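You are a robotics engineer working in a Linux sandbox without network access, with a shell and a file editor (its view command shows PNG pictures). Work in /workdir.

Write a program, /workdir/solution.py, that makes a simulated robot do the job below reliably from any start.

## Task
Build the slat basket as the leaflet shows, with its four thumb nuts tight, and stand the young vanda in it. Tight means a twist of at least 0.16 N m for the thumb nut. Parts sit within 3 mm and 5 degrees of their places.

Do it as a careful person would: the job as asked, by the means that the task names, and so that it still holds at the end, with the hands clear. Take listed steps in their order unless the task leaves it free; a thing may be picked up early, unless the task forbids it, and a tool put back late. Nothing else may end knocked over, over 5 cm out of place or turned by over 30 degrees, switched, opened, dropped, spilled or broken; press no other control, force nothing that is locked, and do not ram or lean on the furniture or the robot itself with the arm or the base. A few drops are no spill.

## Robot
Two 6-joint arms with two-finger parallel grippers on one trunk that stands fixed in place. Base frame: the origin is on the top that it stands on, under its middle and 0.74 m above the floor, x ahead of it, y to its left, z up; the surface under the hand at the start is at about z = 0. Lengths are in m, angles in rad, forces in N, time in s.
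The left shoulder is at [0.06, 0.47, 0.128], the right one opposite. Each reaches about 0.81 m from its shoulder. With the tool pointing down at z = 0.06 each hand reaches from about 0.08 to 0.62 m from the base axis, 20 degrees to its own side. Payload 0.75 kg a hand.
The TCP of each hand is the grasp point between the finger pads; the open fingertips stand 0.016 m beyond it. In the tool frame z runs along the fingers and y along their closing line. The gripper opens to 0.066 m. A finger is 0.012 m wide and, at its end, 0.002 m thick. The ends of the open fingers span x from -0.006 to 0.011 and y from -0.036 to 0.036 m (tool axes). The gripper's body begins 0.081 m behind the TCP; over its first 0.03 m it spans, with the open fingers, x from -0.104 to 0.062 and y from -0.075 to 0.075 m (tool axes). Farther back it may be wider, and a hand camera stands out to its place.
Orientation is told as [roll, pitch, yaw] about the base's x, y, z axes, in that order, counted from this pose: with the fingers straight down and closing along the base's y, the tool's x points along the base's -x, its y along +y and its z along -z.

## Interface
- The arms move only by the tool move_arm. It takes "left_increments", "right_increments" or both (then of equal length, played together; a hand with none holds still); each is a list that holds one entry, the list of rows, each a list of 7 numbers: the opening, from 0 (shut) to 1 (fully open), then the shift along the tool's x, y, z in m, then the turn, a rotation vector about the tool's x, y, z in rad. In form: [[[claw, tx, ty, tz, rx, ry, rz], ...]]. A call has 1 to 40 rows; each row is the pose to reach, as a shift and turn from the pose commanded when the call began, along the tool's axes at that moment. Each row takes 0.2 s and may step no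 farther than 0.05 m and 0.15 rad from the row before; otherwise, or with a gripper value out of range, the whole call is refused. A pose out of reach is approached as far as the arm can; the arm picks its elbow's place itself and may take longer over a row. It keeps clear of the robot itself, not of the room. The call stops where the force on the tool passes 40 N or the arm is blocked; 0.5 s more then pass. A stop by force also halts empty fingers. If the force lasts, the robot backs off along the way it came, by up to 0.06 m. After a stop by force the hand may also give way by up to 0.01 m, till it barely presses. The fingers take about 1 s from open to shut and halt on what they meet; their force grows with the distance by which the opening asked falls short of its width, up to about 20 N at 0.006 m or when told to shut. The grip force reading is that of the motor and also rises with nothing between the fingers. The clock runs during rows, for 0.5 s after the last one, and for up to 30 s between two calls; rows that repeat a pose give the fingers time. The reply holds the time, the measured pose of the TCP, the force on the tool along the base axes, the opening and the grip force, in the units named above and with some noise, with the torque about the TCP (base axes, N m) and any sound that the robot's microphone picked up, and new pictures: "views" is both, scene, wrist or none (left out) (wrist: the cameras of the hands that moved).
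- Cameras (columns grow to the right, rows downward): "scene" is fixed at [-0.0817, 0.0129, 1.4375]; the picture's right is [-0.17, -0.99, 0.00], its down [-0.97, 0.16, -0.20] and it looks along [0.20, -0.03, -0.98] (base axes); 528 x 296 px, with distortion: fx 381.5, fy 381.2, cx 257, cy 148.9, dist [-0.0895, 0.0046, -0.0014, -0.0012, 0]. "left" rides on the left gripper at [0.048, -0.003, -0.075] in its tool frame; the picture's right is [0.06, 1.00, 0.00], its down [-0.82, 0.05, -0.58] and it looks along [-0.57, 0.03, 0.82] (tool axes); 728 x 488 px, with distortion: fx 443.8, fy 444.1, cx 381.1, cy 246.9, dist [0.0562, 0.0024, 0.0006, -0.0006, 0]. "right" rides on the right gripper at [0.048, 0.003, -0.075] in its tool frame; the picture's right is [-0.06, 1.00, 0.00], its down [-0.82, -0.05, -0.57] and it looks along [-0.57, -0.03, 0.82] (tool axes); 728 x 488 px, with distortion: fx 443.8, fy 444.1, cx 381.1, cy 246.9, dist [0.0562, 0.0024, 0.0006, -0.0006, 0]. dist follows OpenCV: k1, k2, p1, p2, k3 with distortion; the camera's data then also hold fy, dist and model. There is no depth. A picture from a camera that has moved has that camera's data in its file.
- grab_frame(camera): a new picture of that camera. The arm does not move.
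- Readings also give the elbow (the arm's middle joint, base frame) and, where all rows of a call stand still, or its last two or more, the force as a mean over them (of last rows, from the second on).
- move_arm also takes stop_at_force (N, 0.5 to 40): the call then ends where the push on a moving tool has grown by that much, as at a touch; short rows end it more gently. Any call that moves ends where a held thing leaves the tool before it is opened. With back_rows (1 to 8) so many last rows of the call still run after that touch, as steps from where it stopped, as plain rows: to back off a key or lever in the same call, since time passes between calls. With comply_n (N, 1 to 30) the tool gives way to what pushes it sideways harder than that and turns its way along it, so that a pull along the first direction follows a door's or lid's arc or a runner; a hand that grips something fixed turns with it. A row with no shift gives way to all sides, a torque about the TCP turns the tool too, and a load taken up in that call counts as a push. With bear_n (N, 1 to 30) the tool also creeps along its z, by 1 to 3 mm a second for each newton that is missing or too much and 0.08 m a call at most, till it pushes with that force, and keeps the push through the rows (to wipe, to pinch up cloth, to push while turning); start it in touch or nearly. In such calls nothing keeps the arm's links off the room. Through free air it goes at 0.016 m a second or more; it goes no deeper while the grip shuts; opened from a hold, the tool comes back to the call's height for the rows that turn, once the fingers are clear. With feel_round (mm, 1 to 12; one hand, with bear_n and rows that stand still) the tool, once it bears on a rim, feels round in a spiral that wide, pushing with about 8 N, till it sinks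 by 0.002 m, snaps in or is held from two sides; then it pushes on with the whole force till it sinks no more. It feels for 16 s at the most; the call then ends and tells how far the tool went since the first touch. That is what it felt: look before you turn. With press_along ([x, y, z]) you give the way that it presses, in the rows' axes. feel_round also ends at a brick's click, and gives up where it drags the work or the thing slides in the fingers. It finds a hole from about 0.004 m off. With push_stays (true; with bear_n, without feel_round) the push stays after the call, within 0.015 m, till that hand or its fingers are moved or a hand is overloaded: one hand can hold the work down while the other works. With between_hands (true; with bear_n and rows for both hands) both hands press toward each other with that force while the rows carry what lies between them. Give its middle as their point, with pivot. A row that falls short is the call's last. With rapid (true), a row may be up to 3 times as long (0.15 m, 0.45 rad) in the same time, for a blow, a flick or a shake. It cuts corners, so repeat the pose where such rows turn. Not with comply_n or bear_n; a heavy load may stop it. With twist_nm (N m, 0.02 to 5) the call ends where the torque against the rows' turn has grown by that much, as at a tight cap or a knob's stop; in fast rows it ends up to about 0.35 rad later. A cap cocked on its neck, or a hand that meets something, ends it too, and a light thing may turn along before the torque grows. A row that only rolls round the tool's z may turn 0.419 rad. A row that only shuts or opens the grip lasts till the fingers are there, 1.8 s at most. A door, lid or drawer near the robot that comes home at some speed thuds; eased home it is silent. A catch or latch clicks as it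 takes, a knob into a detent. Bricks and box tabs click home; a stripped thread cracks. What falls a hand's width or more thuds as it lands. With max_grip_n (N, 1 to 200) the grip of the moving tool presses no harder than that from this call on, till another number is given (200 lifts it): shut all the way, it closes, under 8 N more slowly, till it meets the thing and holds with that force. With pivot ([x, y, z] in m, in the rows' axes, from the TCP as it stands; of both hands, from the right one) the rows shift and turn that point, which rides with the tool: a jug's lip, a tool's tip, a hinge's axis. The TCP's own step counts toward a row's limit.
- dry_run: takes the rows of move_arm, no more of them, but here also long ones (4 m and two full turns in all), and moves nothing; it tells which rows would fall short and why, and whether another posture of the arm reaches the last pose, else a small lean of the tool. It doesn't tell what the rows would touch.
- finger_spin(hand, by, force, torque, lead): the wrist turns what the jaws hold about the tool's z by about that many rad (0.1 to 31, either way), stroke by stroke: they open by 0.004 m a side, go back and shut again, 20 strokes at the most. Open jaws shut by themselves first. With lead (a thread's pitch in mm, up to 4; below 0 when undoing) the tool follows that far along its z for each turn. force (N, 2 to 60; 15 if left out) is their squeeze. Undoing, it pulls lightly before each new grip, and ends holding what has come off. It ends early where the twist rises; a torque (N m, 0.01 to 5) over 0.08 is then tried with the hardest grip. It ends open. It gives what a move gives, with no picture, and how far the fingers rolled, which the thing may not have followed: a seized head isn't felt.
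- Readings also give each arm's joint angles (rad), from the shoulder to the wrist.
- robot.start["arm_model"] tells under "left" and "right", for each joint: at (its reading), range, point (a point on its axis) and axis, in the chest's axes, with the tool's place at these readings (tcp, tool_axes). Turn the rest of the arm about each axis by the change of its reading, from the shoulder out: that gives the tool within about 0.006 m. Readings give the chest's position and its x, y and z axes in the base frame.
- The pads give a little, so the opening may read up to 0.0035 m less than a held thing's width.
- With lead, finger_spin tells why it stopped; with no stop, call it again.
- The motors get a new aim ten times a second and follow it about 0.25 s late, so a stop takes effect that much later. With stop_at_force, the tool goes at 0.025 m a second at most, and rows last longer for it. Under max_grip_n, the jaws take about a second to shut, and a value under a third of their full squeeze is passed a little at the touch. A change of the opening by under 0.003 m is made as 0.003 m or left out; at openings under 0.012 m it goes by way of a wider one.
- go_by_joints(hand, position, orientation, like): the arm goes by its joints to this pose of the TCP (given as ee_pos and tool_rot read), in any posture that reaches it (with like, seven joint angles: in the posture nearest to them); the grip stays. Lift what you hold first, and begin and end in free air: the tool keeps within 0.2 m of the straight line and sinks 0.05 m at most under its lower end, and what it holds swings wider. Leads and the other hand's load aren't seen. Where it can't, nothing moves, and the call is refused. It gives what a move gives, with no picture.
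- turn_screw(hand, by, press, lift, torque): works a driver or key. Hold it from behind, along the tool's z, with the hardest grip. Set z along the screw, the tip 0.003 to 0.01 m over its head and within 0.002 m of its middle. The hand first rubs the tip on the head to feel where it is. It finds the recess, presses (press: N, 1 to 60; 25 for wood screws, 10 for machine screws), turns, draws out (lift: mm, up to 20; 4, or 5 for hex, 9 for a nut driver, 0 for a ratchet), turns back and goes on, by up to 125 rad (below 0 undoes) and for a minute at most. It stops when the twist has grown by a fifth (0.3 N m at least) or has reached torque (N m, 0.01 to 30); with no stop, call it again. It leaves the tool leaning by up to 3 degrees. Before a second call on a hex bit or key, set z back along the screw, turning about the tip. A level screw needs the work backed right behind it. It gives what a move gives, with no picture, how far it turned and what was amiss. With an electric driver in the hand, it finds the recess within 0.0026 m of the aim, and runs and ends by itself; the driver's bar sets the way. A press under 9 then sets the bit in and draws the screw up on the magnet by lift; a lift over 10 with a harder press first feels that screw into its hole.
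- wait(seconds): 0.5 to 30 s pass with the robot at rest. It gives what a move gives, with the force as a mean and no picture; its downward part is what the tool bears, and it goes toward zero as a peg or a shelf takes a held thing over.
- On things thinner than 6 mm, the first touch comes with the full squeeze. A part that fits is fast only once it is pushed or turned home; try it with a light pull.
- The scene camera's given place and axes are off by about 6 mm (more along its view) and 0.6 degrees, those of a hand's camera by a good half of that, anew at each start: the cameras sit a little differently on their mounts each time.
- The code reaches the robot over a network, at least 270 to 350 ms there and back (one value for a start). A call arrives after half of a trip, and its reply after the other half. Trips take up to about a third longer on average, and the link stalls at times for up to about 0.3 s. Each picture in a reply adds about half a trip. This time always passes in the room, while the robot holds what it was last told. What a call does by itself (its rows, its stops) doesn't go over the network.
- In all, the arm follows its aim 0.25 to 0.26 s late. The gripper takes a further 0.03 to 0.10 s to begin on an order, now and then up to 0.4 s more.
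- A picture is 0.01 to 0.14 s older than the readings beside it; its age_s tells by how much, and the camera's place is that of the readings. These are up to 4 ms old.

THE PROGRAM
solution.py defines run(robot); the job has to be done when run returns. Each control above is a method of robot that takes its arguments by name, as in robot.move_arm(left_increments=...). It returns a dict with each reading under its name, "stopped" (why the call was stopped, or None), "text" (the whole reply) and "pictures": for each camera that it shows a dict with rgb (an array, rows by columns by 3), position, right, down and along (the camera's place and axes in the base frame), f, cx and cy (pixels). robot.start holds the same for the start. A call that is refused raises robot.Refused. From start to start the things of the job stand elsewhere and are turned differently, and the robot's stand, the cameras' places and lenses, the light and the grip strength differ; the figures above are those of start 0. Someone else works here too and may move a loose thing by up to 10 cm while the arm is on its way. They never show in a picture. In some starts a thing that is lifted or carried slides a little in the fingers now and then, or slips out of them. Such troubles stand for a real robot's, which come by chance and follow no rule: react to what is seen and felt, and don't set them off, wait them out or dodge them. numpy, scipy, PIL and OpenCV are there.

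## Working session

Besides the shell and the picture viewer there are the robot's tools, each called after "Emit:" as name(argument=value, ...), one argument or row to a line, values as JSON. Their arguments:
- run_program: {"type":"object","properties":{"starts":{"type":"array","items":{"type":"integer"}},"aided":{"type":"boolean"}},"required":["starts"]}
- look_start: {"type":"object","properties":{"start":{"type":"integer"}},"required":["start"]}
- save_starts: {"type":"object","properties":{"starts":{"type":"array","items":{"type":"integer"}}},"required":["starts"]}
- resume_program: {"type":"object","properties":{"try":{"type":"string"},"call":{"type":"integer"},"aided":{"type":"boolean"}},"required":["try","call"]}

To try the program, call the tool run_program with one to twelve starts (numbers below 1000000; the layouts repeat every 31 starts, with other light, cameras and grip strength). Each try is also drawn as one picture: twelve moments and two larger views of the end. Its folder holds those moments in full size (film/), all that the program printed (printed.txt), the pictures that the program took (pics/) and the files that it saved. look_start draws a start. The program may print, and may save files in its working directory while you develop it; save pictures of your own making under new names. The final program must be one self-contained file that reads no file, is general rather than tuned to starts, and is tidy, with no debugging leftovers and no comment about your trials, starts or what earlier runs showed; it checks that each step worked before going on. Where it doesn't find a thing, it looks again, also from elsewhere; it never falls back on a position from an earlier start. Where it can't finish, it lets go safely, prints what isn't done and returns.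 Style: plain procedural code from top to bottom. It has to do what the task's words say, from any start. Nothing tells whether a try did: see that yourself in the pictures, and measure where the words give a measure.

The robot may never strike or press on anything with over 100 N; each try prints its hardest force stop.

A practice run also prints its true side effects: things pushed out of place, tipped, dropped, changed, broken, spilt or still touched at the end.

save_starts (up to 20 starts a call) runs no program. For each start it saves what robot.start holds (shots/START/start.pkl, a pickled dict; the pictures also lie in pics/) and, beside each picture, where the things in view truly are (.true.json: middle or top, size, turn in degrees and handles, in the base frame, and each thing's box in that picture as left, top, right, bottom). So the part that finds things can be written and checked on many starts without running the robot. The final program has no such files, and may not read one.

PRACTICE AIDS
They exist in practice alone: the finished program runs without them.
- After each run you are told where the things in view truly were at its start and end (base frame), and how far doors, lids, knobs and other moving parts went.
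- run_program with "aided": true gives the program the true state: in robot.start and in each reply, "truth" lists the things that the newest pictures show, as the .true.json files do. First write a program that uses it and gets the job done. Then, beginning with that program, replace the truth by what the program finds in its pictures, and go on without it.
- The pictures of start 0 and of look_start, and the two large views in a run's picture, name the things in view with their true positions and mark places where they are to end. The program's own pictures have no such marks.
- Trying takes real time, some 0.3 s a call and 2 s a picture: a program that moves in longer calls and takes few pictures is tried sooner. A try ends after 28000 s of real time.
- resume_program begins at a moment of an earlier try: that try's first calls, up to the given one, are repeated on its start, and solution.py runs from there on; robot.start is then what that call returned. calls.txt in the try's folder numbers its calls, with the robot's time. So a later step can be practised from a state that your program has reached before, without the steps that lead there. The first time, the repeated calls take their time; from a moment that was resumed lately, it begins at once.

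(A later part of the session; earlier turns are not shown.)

```bash
cd /workdir && cat dev/m_part.py
```

```text
from m_look import *

# ---------------------------------------------------------------- grips and what they cost

GRIP_WIDTH = {'pale': .016, 'dark': .016, 'strap': .016, 'nut': .0225, 'vanda': .013}
OPENING = {'pale': .029, 'dark': .029, 'strap': .029, 'nut': .0355, 'vanda': .04}
HOLES = np.array([[-PITCH, 0, 0], [PITCH, 0, 0]])
HOVER = .045
NUT_IN_HAND = np.array([.0015, 0, .019])
STROKE = .83           # how far the hand can roll to either side of a strap without meeting the hoop


def tip_height(lean):
    """The height of the TCP at which the leaning fingers just reach the table."""
    return FINGERTIP * np.cos(lean) + np.maximum(.0085 * np.sin(lean), -.002 * np.sin(lean))


def grips_for(kind, seating=True):
    """TCP poses in the part's frame, the camera looking along it, and what each costs; not all of them will do for seating it."""
    leans = np.array([0, -.1, .1, -.2, .2, -.3, .3, -.42, .45, -.55, .6])
    if kind == 'vanda':
        lean = np.arange(-.75, .91, .15)
        return hand_pose(0., 0., .138, 0., lean) @ shift(x=-.002), 2 * np.abs(lean)
    if kind == 'nut':
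        lean = leans[:1 if seating else None]
        return hand_pose(NUT_IN_HAND[0], 0., .0025 + tip_height(lean), 0., lean), 3 * np.abs(lean)
    offset, lean = (a.ravel() for a in np.meshgrid([.024, .034, .01, -.01, -.03, .046, -.048, .064, -.068], leans - .05))
    grips = hand_pose(-offset, 0., .003 * (kind != 'strap') + tip_height(lean), 0., lean)
    cost = 3 * np.abs(lean + .05) + np.tile([0, .6, 1, 1.2, 2, 2, 3, 7, 7], len(leans))
    if not seating:
        swayed = [shift(z=.002) @ grips[::2] @ shift(z=FINGERTIP) @ turn(0, sway) @ shift(z=-FINGERTIP) for sway in (-.16, .16) if kind != 'strap']
        return np.vstack([grips, *swayed]), np.concatenate([cost] + [cost[::2] + 2] * len(swayed))
    holes = carry(inverse(grips @ MOUNT['left']), HOLES + [0, 0, FACES[kind][1]])
    shown = (np.abs(holes[..., 1]) < .5 * holes[..., 2]) & [True, kind != 'strap']
    keep = shown.any(1) & (np.abs(offset) < .04)
    return grips[keep], (cost + ~shown @ [.8, .4])[keep]


def toppled(job, thing):
    return pose_of(job, thing)[2, 2] < .6


def tilted_nut(angle):
    """The pose of a nut that touches the table, tilted that far from upright."""
    T = turn(1, angle) @ shift(z=-NUT_DISC)
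    return shift(z=-carry(T, WHOLE_NUT[0][:, :3])[:, 2].min()) @ T


def moving_grips(job, thing):
    """Grips for moving a part on the table, their costs, and the pose over its new place in which it is let go.
    One on its side is set down on an edge, tipped so far that it falls onto its foot;
    a nut that is upside down is first stood on its rim."""
    if not toppled(job, thing):
        return *grips_for(thing.kind, False), np.eye(4)
    if thing.kind == 'vanda':
        yaw, lean = (a.ravel() for a in np.meshgrid(np.arange(16) * np.pi / 16, [-1.2, -1.05, -.9, .9, 1.05, 1.2]))
        return hand_pose(0., 0., .075, yaw, lean) @ shift(x=-.002), np.abs(lean), np.eye(4)
    if pose_of(job, thing)[2, 2] < -.6:
        lean = np.array([.7, .62, .54, .46])
        return hand_pose(0., 0., NUT_DISC, 0., np.pi - lean) @ shift(-.0035, 0, .0015 - FINGERTIP), -lean, tilted_nut(1.77)
    wide, tall = HALF_SECTION[thing.kind]
    offsets = {'nut': [.0015], 'strap': [-.046, .046]}.get(thing.kind, [-.02, .02, -.046, .046])
    offset, yaw, lean = (a.ravel() for a in np.meshgrid(offsets, [0, np.pi], [0, -.15, .15, -.3, .3]))
    grips = shift(z=tall) @ turn(0, np.pi / 2) @ turn(2, yaw) @ hand_pose(offset, 0., .008 - wide + tip_height(lean), 0., lean)
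    return grips, 4 * np.abs(lean) + 15 * np.abs(offset + .02), shift(y=wide) @ turn(0, -.75) @ shift(y=-wide)


def turns_of(kind):
    """The turns about the vertical that leave the part looking the same."""
    return turn(2, np.linspace(0, 2 * np.pi, 16 if kind == 'nut' else 2, endpoint=False))


def backed_off(kind, T):
    """Where the tool waits before it takes a part with the pose T, and after it has let go there."""
    return T @ shift(z=-.09) if kind == 'vanda' else shift(z=HOVER) @ T


def drawn_back(rest):
    """Where the opened fingers go from a part set down tipped, so as to help it over."""
    return shift(0, *np.array([-.022, .004]) * rest[1, 2]) @ rest


def strain(job, arm, poses, lifts, opening, skip=(), gap=.002, more_balls=np.zeros((0, 4))):
    """What it costs to have the tool at each pose and at these heights over it; inf where it can't."""
    q = joints_for(job, arm.side, shift(z=np.array(lifts))[:, None] @ poses)
    room = joint_room(q).min(0)
    cost, able = np.full(len(poses), np.inf), room > .06
    if able.any():
        balls = np.vstack([room_balls(job, skip), more_balls])
        gaps = clearance(job, arm.side, q[:, able].reshape(-1, 6), hand_solids(opening), balls, -.01).reshape(len(lifts), -1).min(0)
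        cost[able] = np.where(gaps > gap, 4 * np.maximum(.35 - room[able], 0) + 150 * np.maximum(.025 - own_room(q[:, able]).min(0), 0) + 100 * np.maximum(.008 - gaps, 0), np.inf)
    return cost + sum(3 * (np.abs(q - barred).max(-1).min(0) < .25) for barred in arm.barred)


def taking_costs(job, arm, T, kind, grips, skip=(), gap=.002):
    """Costs of the grips on a part at T, for each of its turns."""
    poses = ((T @ turns_of(kind))[:, None] @ grips).reshape(-1, 4, 4)
    cost = strain(job, arm, poses, (0, HOVER / 2, HOVER), OPENING[kind], skip, gap)
    if kind == 'vanda':
        cost += strain(job, arm, backed_off(kind, poses), (0,), FULL_OPEN, skip)
    return cost.reshape(-1, len(grips))


def seating_costs(job, arm, seat, kind, grips):
    """Costs of the grips for bringing a part to its seat, for either way round, and how far short of the seat it is let go."""
    ways, opening = pose_of(job, job.base) @ both_ways(seat), GRIP_WIDTH[kind] + .008
    if kind == 'nut':
        costs = [strain(job, arm, way @ turn(2, np.linspace(-STROKE, STROKE, 7)) @ grips, (0, .026), opening, [job.base]).max() for way in ways]
        return (costs + (np.sign(seat[0, 3]) == [1, -1]))[:, None], np.zeros((2, 1))
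    top = ROD_TOP + .02 - seat[2, 3]
    if kind == 'vanda':
        costs = taking_costs(job, arm, ways[0], kind, grips) + [strain(job, arm, way @ grips, (top,), opening) for way in ways]
        return costs, np.zeros(costs.shape)
    drops = np.array([0, .004, .008, .012] if seat[2, 3] < .05 else [0])
    costs = np.array([[strain(job, arm, way @ grips, np.linspace(drop, top, 5), opening, gap=.003 * (kind != 'strap')) + 100 * drop for way in ways] for drop in drops])
    return costs.min(0), drops[costs.argmin(0)]


def doubt_of(thing):
    return 2 * thing.tries + 1.5 * (thing.seen < 2)


def plan_part(job, kind, seat):
    """The cheapest way to bring a part of this kind to its seat with one arm."""
    grips, extra = grips_for(kind)
    plans = []
    for arm in job.arms.values():
        seating, drops = seating_costs(job, arm, seat, kind, grips)
        nearer = norm(SHOULDER[arm.side] - job.room[:3, 3]) < norm(SHOULDER[other_arm(job, arm).side] - job.room[:3, 3])
        for thing in [thing for thing in job.things if thing.kind == kind and thing.tries < 3 and not toppled(job, thing) and np.isfinite(seating).any()]:
            cost = taking_costs(job, arm, pose_of(job, thing), kind, grips, [thing])[:, None] + seating + extra
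            end, way, k = np.unravel_index(np.argmin(cost), cost.shape)
            handy = norm(SHOULDER[other_arm(job, arm).side] - pose_of(job, thing)[:3, 3]) < .56
            plans.append(Record(cost=cost[end, way, k] + .5 * nearer + .5 * handy + doubt_of(thing), arm=arm, thing=thing, end=turns_of(kind)[end],
                                grip=grips[k], rest=np.eye(4), seat=both_ways(seat)[way], drop=drops[way, k]))
    return min([plan for plan in plans if np.isfinite(plan.cost)], key=lambda plan: plan.cost, default=None)


def plan_move(job, things, seat, later, shun=()):
    """One of the things, an arm that can take it and a free place for it, from where an arm can later bring it to the seat."""
    kind, takings, plans = things[0].kind, [], []
    (grips, extra), turns = grips_for(kind), turns_of(kind)
    seatings = [(arm, seating_costs(later, arm, seat, kind, grips)[0].min(0) + extra) for arm in job.arms.values()]
    for thing in things:
        loose, more, rest = moving_grips(job, thing)
        takings += [(taking_costs(job, arm, pose_of(job, thing), kind, loose, [thing]) + more + doubt_of(thing), arm, thing, loose, rest) for arm in job.arms.values()]
    takings = sorted([taking for taking in takings if np.isfinite(taking[0]).any()], key=lambda taking: taking[0].min())[:3]
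    if not takings:
        return None
    spots = [free_spots(job, kind, near, shun) for near in (None, pose_of(job, takings[0][2])[:2, 3])]
    for spot in np.vstack(spots[::-1] if shun else spots):
        onward = min([(taking_costs(later, arm, spot, kind, grips) + cost).min() for arm, cost in seatings if np.isfinite(cost).any()], default=np.inf)
        for cost, arm, thing, loose, rest in takings if np.isfinite(onward) else []:
            cost = cost[:, None] + np.max([taking_costs(job, arm, spot, kind, T @ loose) for T in [rest] + [drawn_back(rest)] * bool(rest[1, 2])], 0) + onward
            end, way, k = np.unravel_index(np.argmin(cost), cost.shape)
            if np.isfinite(cost.min()):
                plans.append(Record(cost=cost.min(), arm=arm, thing=thing, end=turns[end], grip=loose[k], rest=rest, spot=spot @ turns[way]))
        if len(plans) > 12:
            break
    return min(plans, key=lambda plan: plan.cost, default=None)


def free_spots(job, kind, near=None, shun=()):
    """Free places on the table, the roomiest first: near a given place, or else where both arms reach, and away from the things to shun."""
    x, y, yaw = (a.ravel() for a in np.mgrid[-.18:.19:.02, -.18:.19:.02, 0:np.pi:np.pi / (1 if kind == 'nut' else 8)])
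    middle = np.array([.24, 0]) if near is None else near
    poses, balls = flat_pose(x + middle[0], y + middle[1], yaw), room_balls(job)
    balls = balls[(balls[:, 2] < .03) & (norm(balls[:, :2] - middle) < .4)]
    ends = carry(poses, HOLES * (.01 if kind == 'nut' else 1.15))
    gap = gap_to_segment(ends[:, 0], ends[:, 1], balls) - (.03 if kind == 'vanda' else .01)
    flat = norm(ends[:, :, None, :2] - table_cells(job)[:, :2]).min(2).max(1) < .03
    reach = np.array([norm(poses[:, :2, 3] - at[:2]) for at in SHOULDER.values()])
    stretch = np.maximum((reach.max(0) if near is None else reach.min(0)) - .52, 0)
    score = np.minimum(gap, .03) - .3 * stretch - .05 * np.hypot(x, y) * (near is not None)
    score -= sum(np.maximum(.24 - norm((poses - pose_of(job, thing))[:, :2, 3]), 0) for thing in shun) + np.maximum(.25 - reach.min(0), 0)
    order = np.argsort(job.dice.uniform(0, .004, len(x)) - score)
    return poses[order[((gap > .012) & flat & (poses[:, 0, 3] > .06))[order]][:80]]


# ---------------------------------------------------------------- taking a part and putting it down

def upside_down(job, view, nut):
    """Whether the picture shows the nut lying with the wide end of its bore up; then it is entered so."""
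    flat = shift(*carry(pose_of(job, nut), [[0, 0, NUT_TALL / 2]])[0]) @ shift(z=-NUT_TALL / 2)
    narrow, wide = [search_fit(view, shape, inverse(camera_of(job, view)) @ flat, body_spread(.003, .003, .002, .01, .01, .01), 8) for shape in BORES]
    log('bore', narrow and narrow.support, wide and wide.support)  #D
    if not narrow or not wide or wide.support < max(narrow.support - .08, .8):
        return False
    nut.stray, wide.T = True, wide.T @ shift(z=NUT_TALL) @ turn(1, np.pi)
    wide.points = WHOLE_NUT[0][:, :3]
    put_thing(job, nut, grounded(job, view, wide, 'nut'))
    return True


def sighted(job, view, thing):
    """Whether the picture shows the thing where it was; its place is brought up to date."""
    if thing.kind == 'vanda':
        green = tint_votes(job, [view], carry(pose_of(job, thing), VANDA))
        log('vanda check', [(part.sum(), np.count_nonzero(part)) for part in np.split(green, [len(STEM)])])  #D
        picture('vandacheck', spots_on(view, carry(inverse(camera_of(job, view)) @ pose_of(job, thing), VANDA)))  #D
        return green[:len(STEM) if toppled(job, thing) else None].sum() > 0
    if thing.kind == 'nut' and upside_down(job, view, thing):
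        return True
    if not thing.stray:
        return among(thing, note_things(job, view))
    flips = turn(1, [0, np.pi] if thing.kind == 'nut' and toppled(job, thing) else [0])
    starts = pose_of(job, thing) @ shift(z=NUT_TALL / 2) @ flips @ shift(z=-NUT_TALL / 2)
    fit = fit_stray(job, view, thing.kind, starts, body_spread(.003, .003, .003, .04, .03, .03), 14)
    if fit:
        picture('stray', overlay(view, fit))  #D
        put_thing(job, thing, grounded(job, view, fit, thing.kind))
    return bool(fit)


def take(job, plan):
    """Grips the part and lifts it; the plan's end turns the part's frame to the one that its grip is given in."""
    arm, thing, kind = plan.arm, plan.thing, plan.thing.kind
    free_hand(job, arm)
    thing.tries += 1
    was = pose_of(job, thing)
    hover = joints_for(job, arm.side, backed_off(kind, was @ plan.end @ plan.grip))
    if not travel(job, arm, hover, True, opening=FULL_OPEN):
        set_opening(job, arm, OPENING[kind])
        if not travel(job, arm, hover, True):
            return False
    found = sighted(job, arm.view, thing)
    log('take', arm.side, kind, thing.name, found, pose_twist(inverse(was) @ pose_of(job, thing))[[0, 1, 5]] * 1000)  #D
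    if not found:
        drop_thing(job, thing)
    if not found or pose_of(job, thing)[:3, 2] @ was[:3, 2] < .8:
        return False
    T, arm.opening = pose_of(job, thing) @ plan.end @ plan.grip, OPENING[kind]
    flat_strap = kind == 'strap' and not thing.stray
    if not np.isfinite(strain(job, arm, T[None], (0, HOVER / 2), arm.opening, [thing], 0.)[0]) or not lower_to(job, arm, shift(z=-.001 * flat_strap) @ T):
        straight(job, arm, backed_off(kind, T))
        return False
    if flat_strap:
        relax(job, arm)
    set_opening(job, arm, 0.)
    width = 2 * HALF_SECTION[kind][1] if plan.rest[1, 2] else GRIP_WIDTH[kind]
    arm.load = Record(kind=kind, pose=inverse(tool_pose(job, arm)) @ pose_of(job, thing) @ plan.end, width=width, rest=plan.rest)
    arm.load.pose[1, 3] = inverse(plan.grip)[1, 3]
    log('gripped', arm.width * 1000)  #D
    drop_thing(job, thing)
    if abs(arm.width + .001 - width) > .003:
        let_go(job, arm)
        return False
    straight(job, arm, shift(z=HOVER) @ tool_pose(job, arm), look=True)
    return check_load(job, arm)


def lower_to(job, arm, T):
    """Comes down to T in three goes, so that the last starts close above it."""
    for lift in (.022, .008, 0):
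        if not straight(job, arm, shift(z=lift) @ T, .012 if lift > .01 else .005, free=lift > 0, **{'stop_at_force': 22.} if arm.load and not lift else {}):
            return False
    log('lowered', (tool_pose(job, arm) - T)[:3, 3] * 1000)  #D
    return True


def let_go(job, arm, lift=0.):
    kind = arm.load.kind
    job.last_place[kind] = tool_pose(job, arm)[:2, 3]
    set_opening(job, arm, OPENING[kind] if kind == 'vanda' else min(arm.width + .01, FULL_OPEN))
    arm.load = None
    straight(job, arm, shift(z=lift) @ tool_pose(job, arm) if lift else backed_off(kind, tool_pose(job, arm)), .02)


def still_held(job, arm):
    if arm.load and arm.width < arm.load.width - .0045:
        log('LOST', arm.load.kind, arm.width * 1000, tool_pose(job, arm)[:3, 3] * 1000)  #D
        job.last_place[arm.load.kind], arm.load = tool_pose(job, arm)[:2, 3], None
    return bool(arm.load)


def check_load(job, arm):
    """Measures how the held part sits in the fingers, from the hand's latest picture; it may have pivoted between them."""
    if not still_held(job, arm) or arm.load.kind == 'vanda' or arm.load.rest[2, 2] < 1:
        return bool(arm.load)
    mount, load, fits = camera_mount(arm.side, job.mean[ARM_SLOT[arm.side]]), arm.load, []
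    spread = body_spread(.002, .001, .002, .004, .004, .004) if load.kind == 'nut' else body_spread(.003, .001, .002, .02, .04, .015)
    for pivot in (0,) if load.kind == 'nut' else (0, .12, -.12, .25, -.25, .4, -.4, .55, -.55, .7, -.7):
        start = shift(.003, 0, .011) @ turn(1, pivot) @ shift(-.003, 0, -.011) @ load.pose
        fits += filter(None, [search_fit(arm.view, SHAPES[load.kind], inverse(mount) @ start, spread, 6 if pivot else 14, .86)])
        if fits and fits[-1].support > .8:
            break
    fit = max(fits, key=lambda fit: fit.support + .03 * (fit is fits[0]), default=None)
    log('held', *(fit and (fit.count, fit.support, pose_twist(inverse(load.pose) @ mount @ fit.T) * 1000, len(fits)) or ()))  #D
    fit and picture('held', overlay(arm.view, fit))  #D
    if not fit or fit.support < .62:
        return False
    load.pose = mount @ fit.T
    return True


def put_down(job, arm, spot):
    if not travel(job, arm, joints_for(job, arm.side, shift(z=.04) @ spot @ arm.load.rest @ inverse(arm.load.pose)), True):
        return False
    kind, known = arm.load.kind, check_load(job, arm)
    if not arm.load:
        return False
    lower_to(job, arm, spot @ arm.load.rest @ inverse(arm.load.pose))
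    if arm.load.rest[1, 2]:
        set_opening(job, arm, arm.width + .007)
        straight(job, arm, spot @ drawn_back(arm.load.rest) @ inverse(arm.load.pose), .005, free=False)
    on_rim = arm.load.rest[2, 2] < 0
    let_go(job, arm)
    spot = gauge_vanda(job, spot) if kind == 'vanda' else spot @ tilted_nut(np.pi / 2) if on_rim else spot
    if known and spot is not None:
        add_thing(job, kind, spot, stray=kind == 'vanda' or on_rim).seen = 2
    return True


def put_aside(job, arm):
    """Lays what the hand still holds on a free place nearby."""
    for _ in range(3):
        if still_held(job, arm):
            spots = free_spots(job, arm.load.kind, tool_pose(job, arm)[:2, 3])
            spots = (spots[:, None] @ turns_of(arm.load.kind)).reshape(-1, 4, 4)
            cost = strain(job, arm, spots @ arm.load.rest @ inverse(arm.load.pose), (.003, HOVER), OPENING[arm.load.kind])
            cost += np.linspace(0, 2, len(spots))
            log('put aside', cost.min(), spots[np.argmin(cost), :2, 3] * 1000)  #D
            if np.isfinite(cost.min()):
                put_down(job, arm, spots[np.argmin(cost)])
    return not arm.load


def empty_hands(job):
    return all([put_aside(job, arm) for arm in job.arms.values()])


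def move_part(job, things, seat, later, shun=()):
    """Lays one of the things where it is better to take; false if there is no way to."""
    plan = plan_move(job, things, seat, later, shun) if things else None
    log('move', plan and (plan.arm.side, plan.thing.kind, plan.thing.name, plan.cost, plan.spot[:2, 3] * 1000, plan.grip[:3, 3] * 1000, plan.grip[:3, 2]))  #D
    if plan and take(job, plan):
        put_down(job, plan.arm, plan.spot)
    return bool(plan)


def clear_basket(job, seat):
    """Looks for a nut that has fallen on the basket, and lays it on the table."""
    arm, poses, views = nearest_arm(job, pose_of(job, job.base)[:3, 3]), [], []
    while len(views) < 5 and check_basket(job, arm, np.c_[np.repeat(CORNERS, 8, 0), np.full(32, ROD_TOP)], poses):
        poses, views = poses + [tool_pose(job, arm)], views + [arm.view]
    T, later = find_high_nut(job, views), Record(**{**vars(job), 'things': list(job.things)})
    if T is not None:
        move_part(job, [add_thing(job, 'nut', T, stray=True)], seat, later)


def search(job, kind, seat):
    """Looks for a missing part round its last place, and all over the table once no other of its kind is left."""
    views = look_round(job, job.last_place[kind]) if kind in job.last_place else []
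    if kind == 'vanda':
        meet_vanda(job, views)
    elif kind in missing(job) and views:
        meet_stray(job, views, kind)
    if kind == 'nut' and kind in missing(job) and kind in job.last_place:
        clear_basket(job, seat)
    if empty_hands(job) and not any(thing.kind == kind for thing in job.things):
        survey(job)
```

```bash
cd /workdir && cat dev/m_look.py dev/m_rods.py
```

```text
from m_find import *

# ---------------------------------------------------------------- looking about

KIT = {'pale': 8, 'dark': 4, 'strap': 2, 'nut': 4, 'vanda': 1}


def free_hand(job, arm):
    """Gets the other arm out of the way."""
    if not other_arm(job, arm).load:
        park(job, other_arm(job, arm))


def shown_points(job, arm, poses, points, farthest):
    cameras = poses @ camera_mount(arm.side, job.mean[ARM_SLOT[arm.side]])
    seen = carry(inverse(cameras), points)
    return in_sight(job.open_view[arm.side], project(arm.view, seen), 22) & (norm(seen) < farthest) & (seen[..., 2] > .05)


def look_at(job, arm, points, distance, weights=None, leans=(-.55, .1), unlike=(), least=.3, floor=0., haste=.05, bearing=None):
    """Takes a picture from where the open hand's camera shows most of the points; tells which those are."""
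    weights, count = np.full(len(points), 1 / len(points)) if weights is None else weights, 900
    yaws = job.dice.uniform(-np.pi, np.pi, count) if bearing is None else bearing + np.pi * np.arange(count) + job.dice.uniform(-.3, .3, count)
    poses = hand_pose(0., 0., 0., yaws, job.dice.uniform(*leans, count), job.dice.uniform(-.25, .25, count))
    ray = pixel_rays(arm.view, arm.view.centre * job.dice.uniform([.9, .4], [1.1, 1.1], (count, 2)))
    aim = np.einsum('nij,nj->ni', poses[:, :3, :3], carry(MOUNT[arm.side], distance * ray / norm(ray)[:, None]))
    near = weights * np.exp(-np.maximum(norm(points[:, :2] - SHOULDER[arm.side][:2]), .55) / .05)
    poses[:, :3, 3] = points[job.dice.choice(len(points), count, p=near / near.sum())] - aim
    q = joints_for(job, arm.side, poses)
    poses, q = poses[joint_room(q) > .1], q[joint_room(q) > .1]
    shown = shown_points(job, arm, poses, points, 1.4 * distance)
    alike = sum(np.exp(-norm(poses[:, :3, 0] - T[:3, 0]) ** 2) + np.exp(-norm((poses[:, :3, 3] - T[:3, 3]) / .12) ** 2) for T in unlike)
    score = shown @ weights - .4 * alike - haste * np.abs(q - arm.q) @ [2, 2, 2, 1, 1, 1]
    balls, solids = room_balls(job), hand_solids(FULL_OPEN)
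    for k in np.argsort(-score):
        if shown[k] @ weights > least and clearance(job, arm.side, q[k], solids, balls, floor)[0] > TRAVEL_GAP:
            free_hand(job, arm)
            if travel(job, arm, q[k], True, floor, FULL_OPEN):
                return shown[k]
    return None


def base_looks(job, arm, points, distance, count, bearing=None):
    """Pictures of the points from different sides, till that many show the base; gives those with their fits."""
    poses, views, fits = [], [], []
    while len(fits) < count and len(poses) < len(fits) + 3:
        if look_at(job, arm, points, distance, leans=(-.5, .3), unlike=poses, floor=ABOVE_ALL, bearing=bearing) is None:
            break
        poses, views = poses + [tool_pose(job, arm)], views + [arm.view]
        learn_mount(job, arm.view)
        job.grey[arm.side] = table_grey(job, views)
        hide_fingers(job, arm.view)
        fit = find_base(job, arm.view)
        log('base look', arm.side, *(fit and (fit.count, fit.support, (camera_of(job, arm.view) @ fit.T)[:3, 3] * 1000) or ()))  #D
        picture('base', overlay(arm.view, fit) if fit else arm.view.rgb)  #D
        fits += [(arm.view, fit)] * bool(fit)
    return fits


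def meet_base(job):
    """Finds the base where both arms reach, gauges the arms on it and finds the leaflet.
    Till then the hands keep short of the room's back."""
    for arm in 2 * list(job.arms.values()):
        for view, fit in base_looks(job, arm, patch((.2, .51), (-.27, .28)), .48, 1, 0.):
            job.things = []
            job.base = add_thing(job, 'base', camera_of(job, view) @ fit.T)
            job.room = shift(x=-.1) @ base_frame(job)
            left, right = [base_looks(job, each, carry(pose_of(job, job.base), BASE[0][::9, :3]), .38, 3) for each in job.arms.values()]
            if left and right:
                prior = job.cover.copy()
                for _ in range(3):
                    job.cover = prior.copy()
                    for seen, found in left + right:
                        learn(job, seen, [(job.base, facing_like(job, seen, job.base, found))])
                log('base', job.mean[job.base.slot] * 1000, *[np.degrees(job.mean[ARM_SLOT[s]][:6]) for s in SIDES])  #D
                meet_leaflet(job, [view] + [seen for seen, _ in left + right])
                return True
    return False


def meet_leaflet(job, views):
    for arm in 2 * list(job.arms.values()):
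        job.leaflet, clearness = find_leaflet(job, views)
        if clearness > .5:
            break
        if look_at(job, arm, carry(base_frame(job), patch((.1, .3), (-.27, .28))), .48, floor=ABOVE_ALL, bearing=0.) is not None:
            views.append(arm.view)
    job.room = base_frame(job)
    job.leaflet_balls = leaflet_balls(job.room @ shift(*job.leaflet))


def missing(job):
    """The kinds of which fewer have been found than the job still needs."""
    return [kind for kind, count in KIT.items() if sum(thing.kind == kind for thing in job.things) + sum(sort == kind for sort, _ in job.placed) < count]


def survey(job, rounds=3):
    """Looks over the whole table, and again from elsewhere while something is missing."""
    cells, views = table_cells(job), []
    need = np.ones(len(cells))
    for again in range(rounds):
        for arm in sorted(job.arms.values(), key=lambda arm: arm.parked):
            own = norm(cells[:, :2] - SHOULDER[arm.side][:2]) < norm(cells[:, :2] - SHOULDER[other_arm(job, arm).side][:2]) + .05
            for _ in range(8):
                shown = look_at(job, arm, cells, .44, (need + 1e-6) * own / 100, least=.14, floor=ABOVE_ALL, haste=.012)
                if shown is None:
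                    break
                need[shown] *= .12
                views.append(arm.view)
                note_things(job, arm.view)
                if again and not missing(job):
                    return True
        for kind in missing(job):
            if kind == 'vanda':
                meet_vanda(job, views)
            elif job.surveyed and views:
                meet_stray(job, views, kind)
        log('survey', len(views), [(kind, [thing.seen for thing in job.things if thing.kind == kind]) for kind in KIT])  #D
        job.surveyed = True
        if not missing(job):
            return True
        need = np.sqrt(need)
    return False


def look_round(job, place, radius=.13):
    """Pictures of the table round a place, from several sides, till nothing is missing."""
    cells, arm, poses, views = table_cells(job), nearest_arm(job, place), [], []
    cells = cells[norm(cells[:, :2] - place) < radius]
    weights = np.exp(-(norm(cells[:, :2] - place) / radius) ** 2)
    while len(views) < 3 and len(cells) and missing(job):
        shown = look_at(job, arm, cells, .33, weights / weights.sum(), unlike=poses, least=.15, floor=ABOVE_ALL * ('vanda' in missing(job)))
        if shown is None:
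            break
        weights[shown] *= .4
        poses, views = poses + [tool_pose(job, arm)], views + [arm.view]
        note_things(job, arm.view)
    log('look round', place * 1000, len(views), missing(job))  #D
    return views


def nearest_arm(job, place):
    return min(job.arms.values(), key=lambda arm: norm(SHOULDER[arm.side][:2] - place[:2]))


def vanda_look(job, arm, T, bearing, floor, poses, views):
    """Adds a close picture of the vanda at T; with a bearing, one that slants under its leaves."""
    leans, points = (-.4, .3) if bearing is None else (.25, .6), carry(T, BALLS['vanda'][:, :3])
    if look_at(job, arm, points, .28, leans=leans, unlike=poses, least=.6, floor=floor, haste=.02, bearing=bearing) is not None:
        poses.append(tool_pose(job, arm))
        views.append(arm.view)
        if inside_basket(job, T):
            locate_basket(job, arm.view, [(VANDA_BOXES, inverse(camera_of(job, arm.view)) @ T)], .001)


def gauge_vanda(job, T, floor=0.):
    """The vanda's pose from close pictures round T, None if it isn't there; in the basket, more are taken till they fix its stem."""
    arm, poses, views = nearest_arm(job, T[:3, 3]), [], []
    for bearing in (yaw_of(T) - .85, yaw_of(T) + .85, None, None, None):
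        if len(views) < 3:
            vanda_look(job, arm, T, bearing, floor, poses, views)
    T, green = fit_vanda(job, views, T, .012)
    if green < .6 * len(views):
        others = [fit_vanda(job, views, T, .03, True), find_vanda(job, views)]
        T, green = max((T, green + .1 * len(views)), *others, key=lambda fit: fit[1])
    log('gauge vanda', len(views), green, T[:3, 3] * 1000, np.degrees(yaw_of(T)), T[:3, 2] * 100)  #D
    if len(views) < 2 or green <= .5 * len(views):
        return None
    T, sure = centre_stem(job, views, T)
    for side in (1.1, -1.1, .7, -.7, np.pi / 2):
        if not sure and inside_basket(job, T):
            vanda_look(job, arm, T, yaw_of(T) + side, floor, poses, views)
            T, sure = centre_stem(job, views, T)
    for k, view in enumerate(views):  #D
        picture(f'vanda{k}', spots_on(view, carry(inverse(camera_of(job, view)) @ T, VANDA)))  #D
    return T


def spots_on(view, points):  #D
    im = view.rgb.copy()  #D
    for p in project(view, points):  #D
        cv2.circle(im, (int(p[0] * 16), int(p[1] * 16)), 24, (0, 255, 255), -1, cv2.LINE_AA, 4)  #D
    return im  #D


def meet_vanda(job, views):
    """Enters the vanda, if these pictures show it, or if it stands in the basket where it was last."""
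    inside = 'vanda' in job.last_place and inside_basket(job, shift(*job.last_place['vanda']))
    T = gauge_vanda(job, pose_of(job, job.base) @ shift(z=FLOOR_TOP), ABOVE_ALL) if inside else None
    if T is None and views:
        T, green = find_vanda(job, views)
        T = gauge_vanda(job, T, ABOVE_ALL) if green > .5 else None
    if T is not None:
        job.things = [thing for thing in job.things if thing is job.base or thing.seen > 2 or norm((pose_of(job, thing) - T)[:2, 3]) > .07]
        add_thing(job, 'vanda', T, stray=True)


def locate_basket(job, view, screens=(), doubt=.004):
    """Fits the basket as built so far, searching about as far as doubt; tells how well the picture agrees, None if it shows too little."""
    T, _, _, spread = expected(job, *camera_motion(job, view), job.base)
    spread = 4 * spread + body_spread(doubt, doubt, .0003, .002, .002, 7 * doubt)
    fit = search_fit(view, basket_shape(job), T, spread, int(3000 * doubt), .9 if screens else .72, screens, .04)
    log('basket fit', *(fit and (fit.count, fit.support, pose_twist(inverse(T) @ fit.T) * 1000) or ()))  #D
    if not fit or fit.count < 100:
        return None
    if fit.support > .62:
        picture('basket', overlay(view, fit))  #D
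        learn(job, view, [(job.base, facing_like(job, view, job.base, fit))])
    return fit.support


def overlay(view, fit):  #D
    im, px = view.rgb.copy(), project(view, carry(fit.T, fit.points))  #D
    for p, m in zip(px, fit.matched):  #D
        cv2.circle(im, (int(p[0] * 16), int(p[1] * 16)), 20, (0, 255, 255) if m else (255, 0, 255), -1, cv2.LINE_AA, 4)  #D
    return im  #D


def base_may_have_moved(job, by):
    job.cover[job.base.slot, job.base.slot] += np.diag([by, by, 8 * by]) ** 2
    job.base_known = False


def check_basket(job, arm, focus=None, unlike=()):
    """Looks at the basket till it has been fitted."""
    poses = list(unlike)
    for doubt in (.004, .012, .03, .06):
        points = carry(pose_of(job, job.base), BASE[0][::12, :3] if focus is None else np.vstack([BASE[0][::24, :3], focus]))
        if look_at(job, arm, points, .27 + 2 * doubt, unlike=poses, leans=(-.55, .2), haste=.12) is None:
            break
        poses.append(tool_pose(job, arm))
        job.base_known = (locate_basket(job, arm.view, doubt=doubt) or 0) > .62
        if job.base_known:
            return True
    return False
from m_part import *

# ---------------------------------------------------------------- threading a part onto the rods

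def holes_of(kind):
    return HOLES[:1] * 0 if kind == 'nut' else HOLES


def shoulder_lever(job, arm):
    return norm((tool_pose(job, arm) @ arm.load.pose)[:2, 3] - SHOULDER[arm.side][:2])


def seat_joints(job, arm, seat, z):
    return joints_for(job, arm.side, shift(z=z - seat[2, 3]) @ pose_of(job, job.base) @ seat @ inverse(arm.load.pose))


def aim_errors(job, arm, seat, q):
    """How the holes miss the rods and how the part is tilted, once the shoulder alone has lowered it to their tips."""
    for _ in range(2):
        T = true_pose(job, arm.side, q) @ arm.load.pose
        q = q + [0, (T[2, 3] - ROD_TOP) / shoulder_lever(job, arm), 0, 0, 0, 0]
    T, holes = true_pose(job, arm.side, q) @ arm.load.pose, holes_of(arm.load.kind)
    return (carry(T, holes) - carry(pose_of(job, job.base) @ seat, holes))[:, :2].ravel(), T[:2, 2]


def aim(job, arm, seat, tolerance):
    """Trims the joints till the holes are over the rods, with the wrist alone where that tilts the part little."""
    for _ in range(9):
        miss, tilt = aim_errors(job, arm, seat, arm.q)
        log('  aim', miss * 1000, np.degrees(tilt))  #D
        if norm(miss.reshape(-1, 2)).max() < tolerance and norm(tilt) < .03:
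            return True
        slopes = [np.concatenate(aim_errors(job, arm, seat, arm.q + d)) - np.r_[miss, tilt] for d in np.eye(6) * 1e-4]
        scale = np.r_[np.full(len(miss), .0002), .012, .012]
        J, error = np.transpose(slopes) * 1e4 / scale[:, None], np.r_[miss, tilt] / scale
        for joints in ([3, 4, 5], [0, 2, 3, 4, 5]):
            change, A = np.zeros(6), J[:, joints]
            change[joints] = -np.linalg.solve(A.T @ A + np.eye(len(joints)) / .04 ** 2, A.T @ error)
            if norm(error + J @ change) < 2:
                break
        change[np.abs(change) < .0008] = 0
        lift = (tool_pose(job, arm) - true_pose(job, arm.side, arm.q + change))[2, 3]
        change[1] = -lift / shoulder_lever(job, arm) * (lift > .002)
        before = arm.q  #D
        if not nudge(job, arm, change):
            return False
        log('    change', change * 1000, 'got', (arm.q - before) * 1000)  #D
    return False


def load_height(job, arm):
    """The height of the held part's underside at its higher hole."""
    return carry(tool_pose(job, arm) @ arm.load.pose, holes_of(arm.load.kind))[:, 2].max()


def basket_in_place(job, arm):
    """Measures the basket past the held part, in the hand's latest picture; false if it isn't there."""
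    held = inverse(camera_mount(arm.side, job.mean[ARM_SLOT[arm.side]])) @ arm.load.pose
    support = locate_basket(job, arm.view, [(SHAPES[arm.load.kind][1] + [0, 0, 0, .003, .003, .003], held)], .005)
    return support is None or support > .45


def hover_over(job, arm, seat):
    """Brings the held part level over the rods and measures it and the basket there."""
    for _ in range(3):
        q = seat_joints(job, arm, seat, ROD_TOP)
        q[1] -= .014 / norm(forward(arm.side, q)[:2, 3] - SHOULDER[arm.side][:2])
        if joint_room(q) < 0 or not travel(job, arm, q, True) or not check_load(job, arm):
            return False
        if norm((tool_pose(job, arm) @ arm.load.pose)[:2, 2]) < .1:
            return basket_in_place(job, arm)
    return False


def sink_to(job, arm, z):
    """Lowers the held part by the shoulder alone, making up once or twice for what friction holds back."""
    for _ in range(3):
        gap = (tool_pose(job, arm) @ arm.load.pose)[2, 3] - z
        if gap > .002:
            before = arm.q[1]  #D
            nudge(job, arm, np.array([0, min(gap, .06 if _ == 0 else .004) / shoulder_lever(job, arm), 0, 0, 0, 0]), int(gap / .004) + 1)
            log('  sink', gap * 1000, 'got', (arm.q[1] - before) * shoulder_lever(job, arm) * 1000, 'lead', (arm.command - arm.q) * 1000, arm.force)  #D
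    take_picture(job, arm)


def engage(job, arm, seat, depth):
    """Lowers the held part that far over the rods' tips, and tries again if it stands on them or has missed them."""
    for _ in range(4):
        job.base_known = False
        if not hover_over(job, arm, seat):
            return False
        aim(job, arm, seat, .0006)
        sink_to(job, arm, ROD_TOP - depth)
        base_may_have_moved(job, .0007)
        held = check_load(job, arm) and basket_in_place(job, arm)
        held and log('engage', (load_height(job, arm) - ROD_TOP) * 1000, aim_errors(job, arm, seat, arm.q)[0] * 1000, arm.force)  #D
        if held and load_height(job, arm) < ROD_TOP - .003 and np.abs(aim_errors(job, arm, seat, arm.q)[0]).max() < .0045:
            return True
        straight(job, arm, shift(z=.025) @ tool_pose(job, arm))
        if not arm.load:
            break
    return False


def thread_on(job, arm, seat, drop):
    """Lowers the held slat or strap down the rods to its seat and lets go."""
    if not engage(job, arm, seat, .009):
        return False
    for _ in range(2):
        z = (tool_pose(job, arm) @ arm.load.pose)[2, 3]
        if z > seat[2, 3] + drop + .002:
            follow(job, arm, [seat_joints(job, arm, seat, z) for z in np.linspace(z, seat[2, 3] + drop, 6)[1:]], .007, free=False)
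    log('seated', (load_height(job, arm) - seat[2, 3] - drop) * 1000, (tool_pose(job, arm) @ arm.load.pose - pose_of(job, job.base) @ seat)[:2, 3] * 1000, arm.force)  #D
    let_go(job, arm, ROD_TOP + .025 - seat[2, 3] + .03 * (arm.load.kind == 'strap'))
    base_may_have_moved(job, .002)
    return True


def find_on_rods(job, arm, kind, seat):
    """The pose, in the base's frame, in which new pictures show the part on or over its seat; None if they don't."""
    poses, rise = [], ROD_TOP - seat[2, 3]
    spread = body_spread(.0005, .0005, .003, .003, .003, .003) if kind == 'nut' else body_spread(.001, .001, .002, .01, .02, .01)
    while len(poses) < 3 and check_basket(job, arm, carry(seat, SHAPES[kind][0][::2 if kind == 'nut' else 8, :3]), poses):
        poses.append(tool_pose(job, arm))
        T = inverse(camera_of(job, arm.view)) @ pose_of(job, job.base)
        lifts = [(0, 0)] + [(a, b) for a in np.linspace(0, rise, 4) for b in np.linspace(0, rise, 4) if len(poses) > 1 and abs(a - b) < .06 * (kind != 'nut') + .001]
        starts = [T @ seat @ shift(z=(a + b) / 2) @ turn(1, np.arctan2(a - b, 2 * PITCH)) for a, b in lifts]
        fits = [fit_edges(arm.view, SHAPES[kind], start, spread, [(basket_shape(job)[1], T)], reach=10) for start in starts]
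        fit = max(filter(None, fits), key=lambda fit: fit.support + .1 * (fit is fits[0]), default=None)
        log('verify', *(fit and (fit.count, fit.support, pose_twist(inverse(T @ seat) @ fit.T) * 1000) or ()), 'base', job.mean[job.base.slot] * 1000)  #D
        fit and picture('verify', overlay(arm.view, fit))  #D
        if fit and fit.support > .7 and (kind != 'strap' or looks_like(job, arm.view, fit.T, kind)) and (len(poses) > 1 or on_seat(kind, inverse(T) @ fit.T, seat)):
            return inverse(T) @ fit.T
    return None


def on_seat(kind, T, seat):
    return T is not None and (carry(T, holes_of(kind))[:, 2] - seat[2, 3]).max() < .0028


def set_bar(job, plan):
    """Threads the held slat or strap on; one that is left hanging on the rods is entered as a stray."""
    kind = plan.arm.load.kind
    if not thread_on(job, plan.arm, plan.seat, plan.drop):
        return False
    T = find_on_rods(job, plan.arm, kind, plan.seat)
    if T is not None and not on_seat(kind, T, plan.seat):
        add_thing(job, kind, pose_of(job, job.base) @ T, stray=True)
    return on_seat(kind, T, plan.seat)
```

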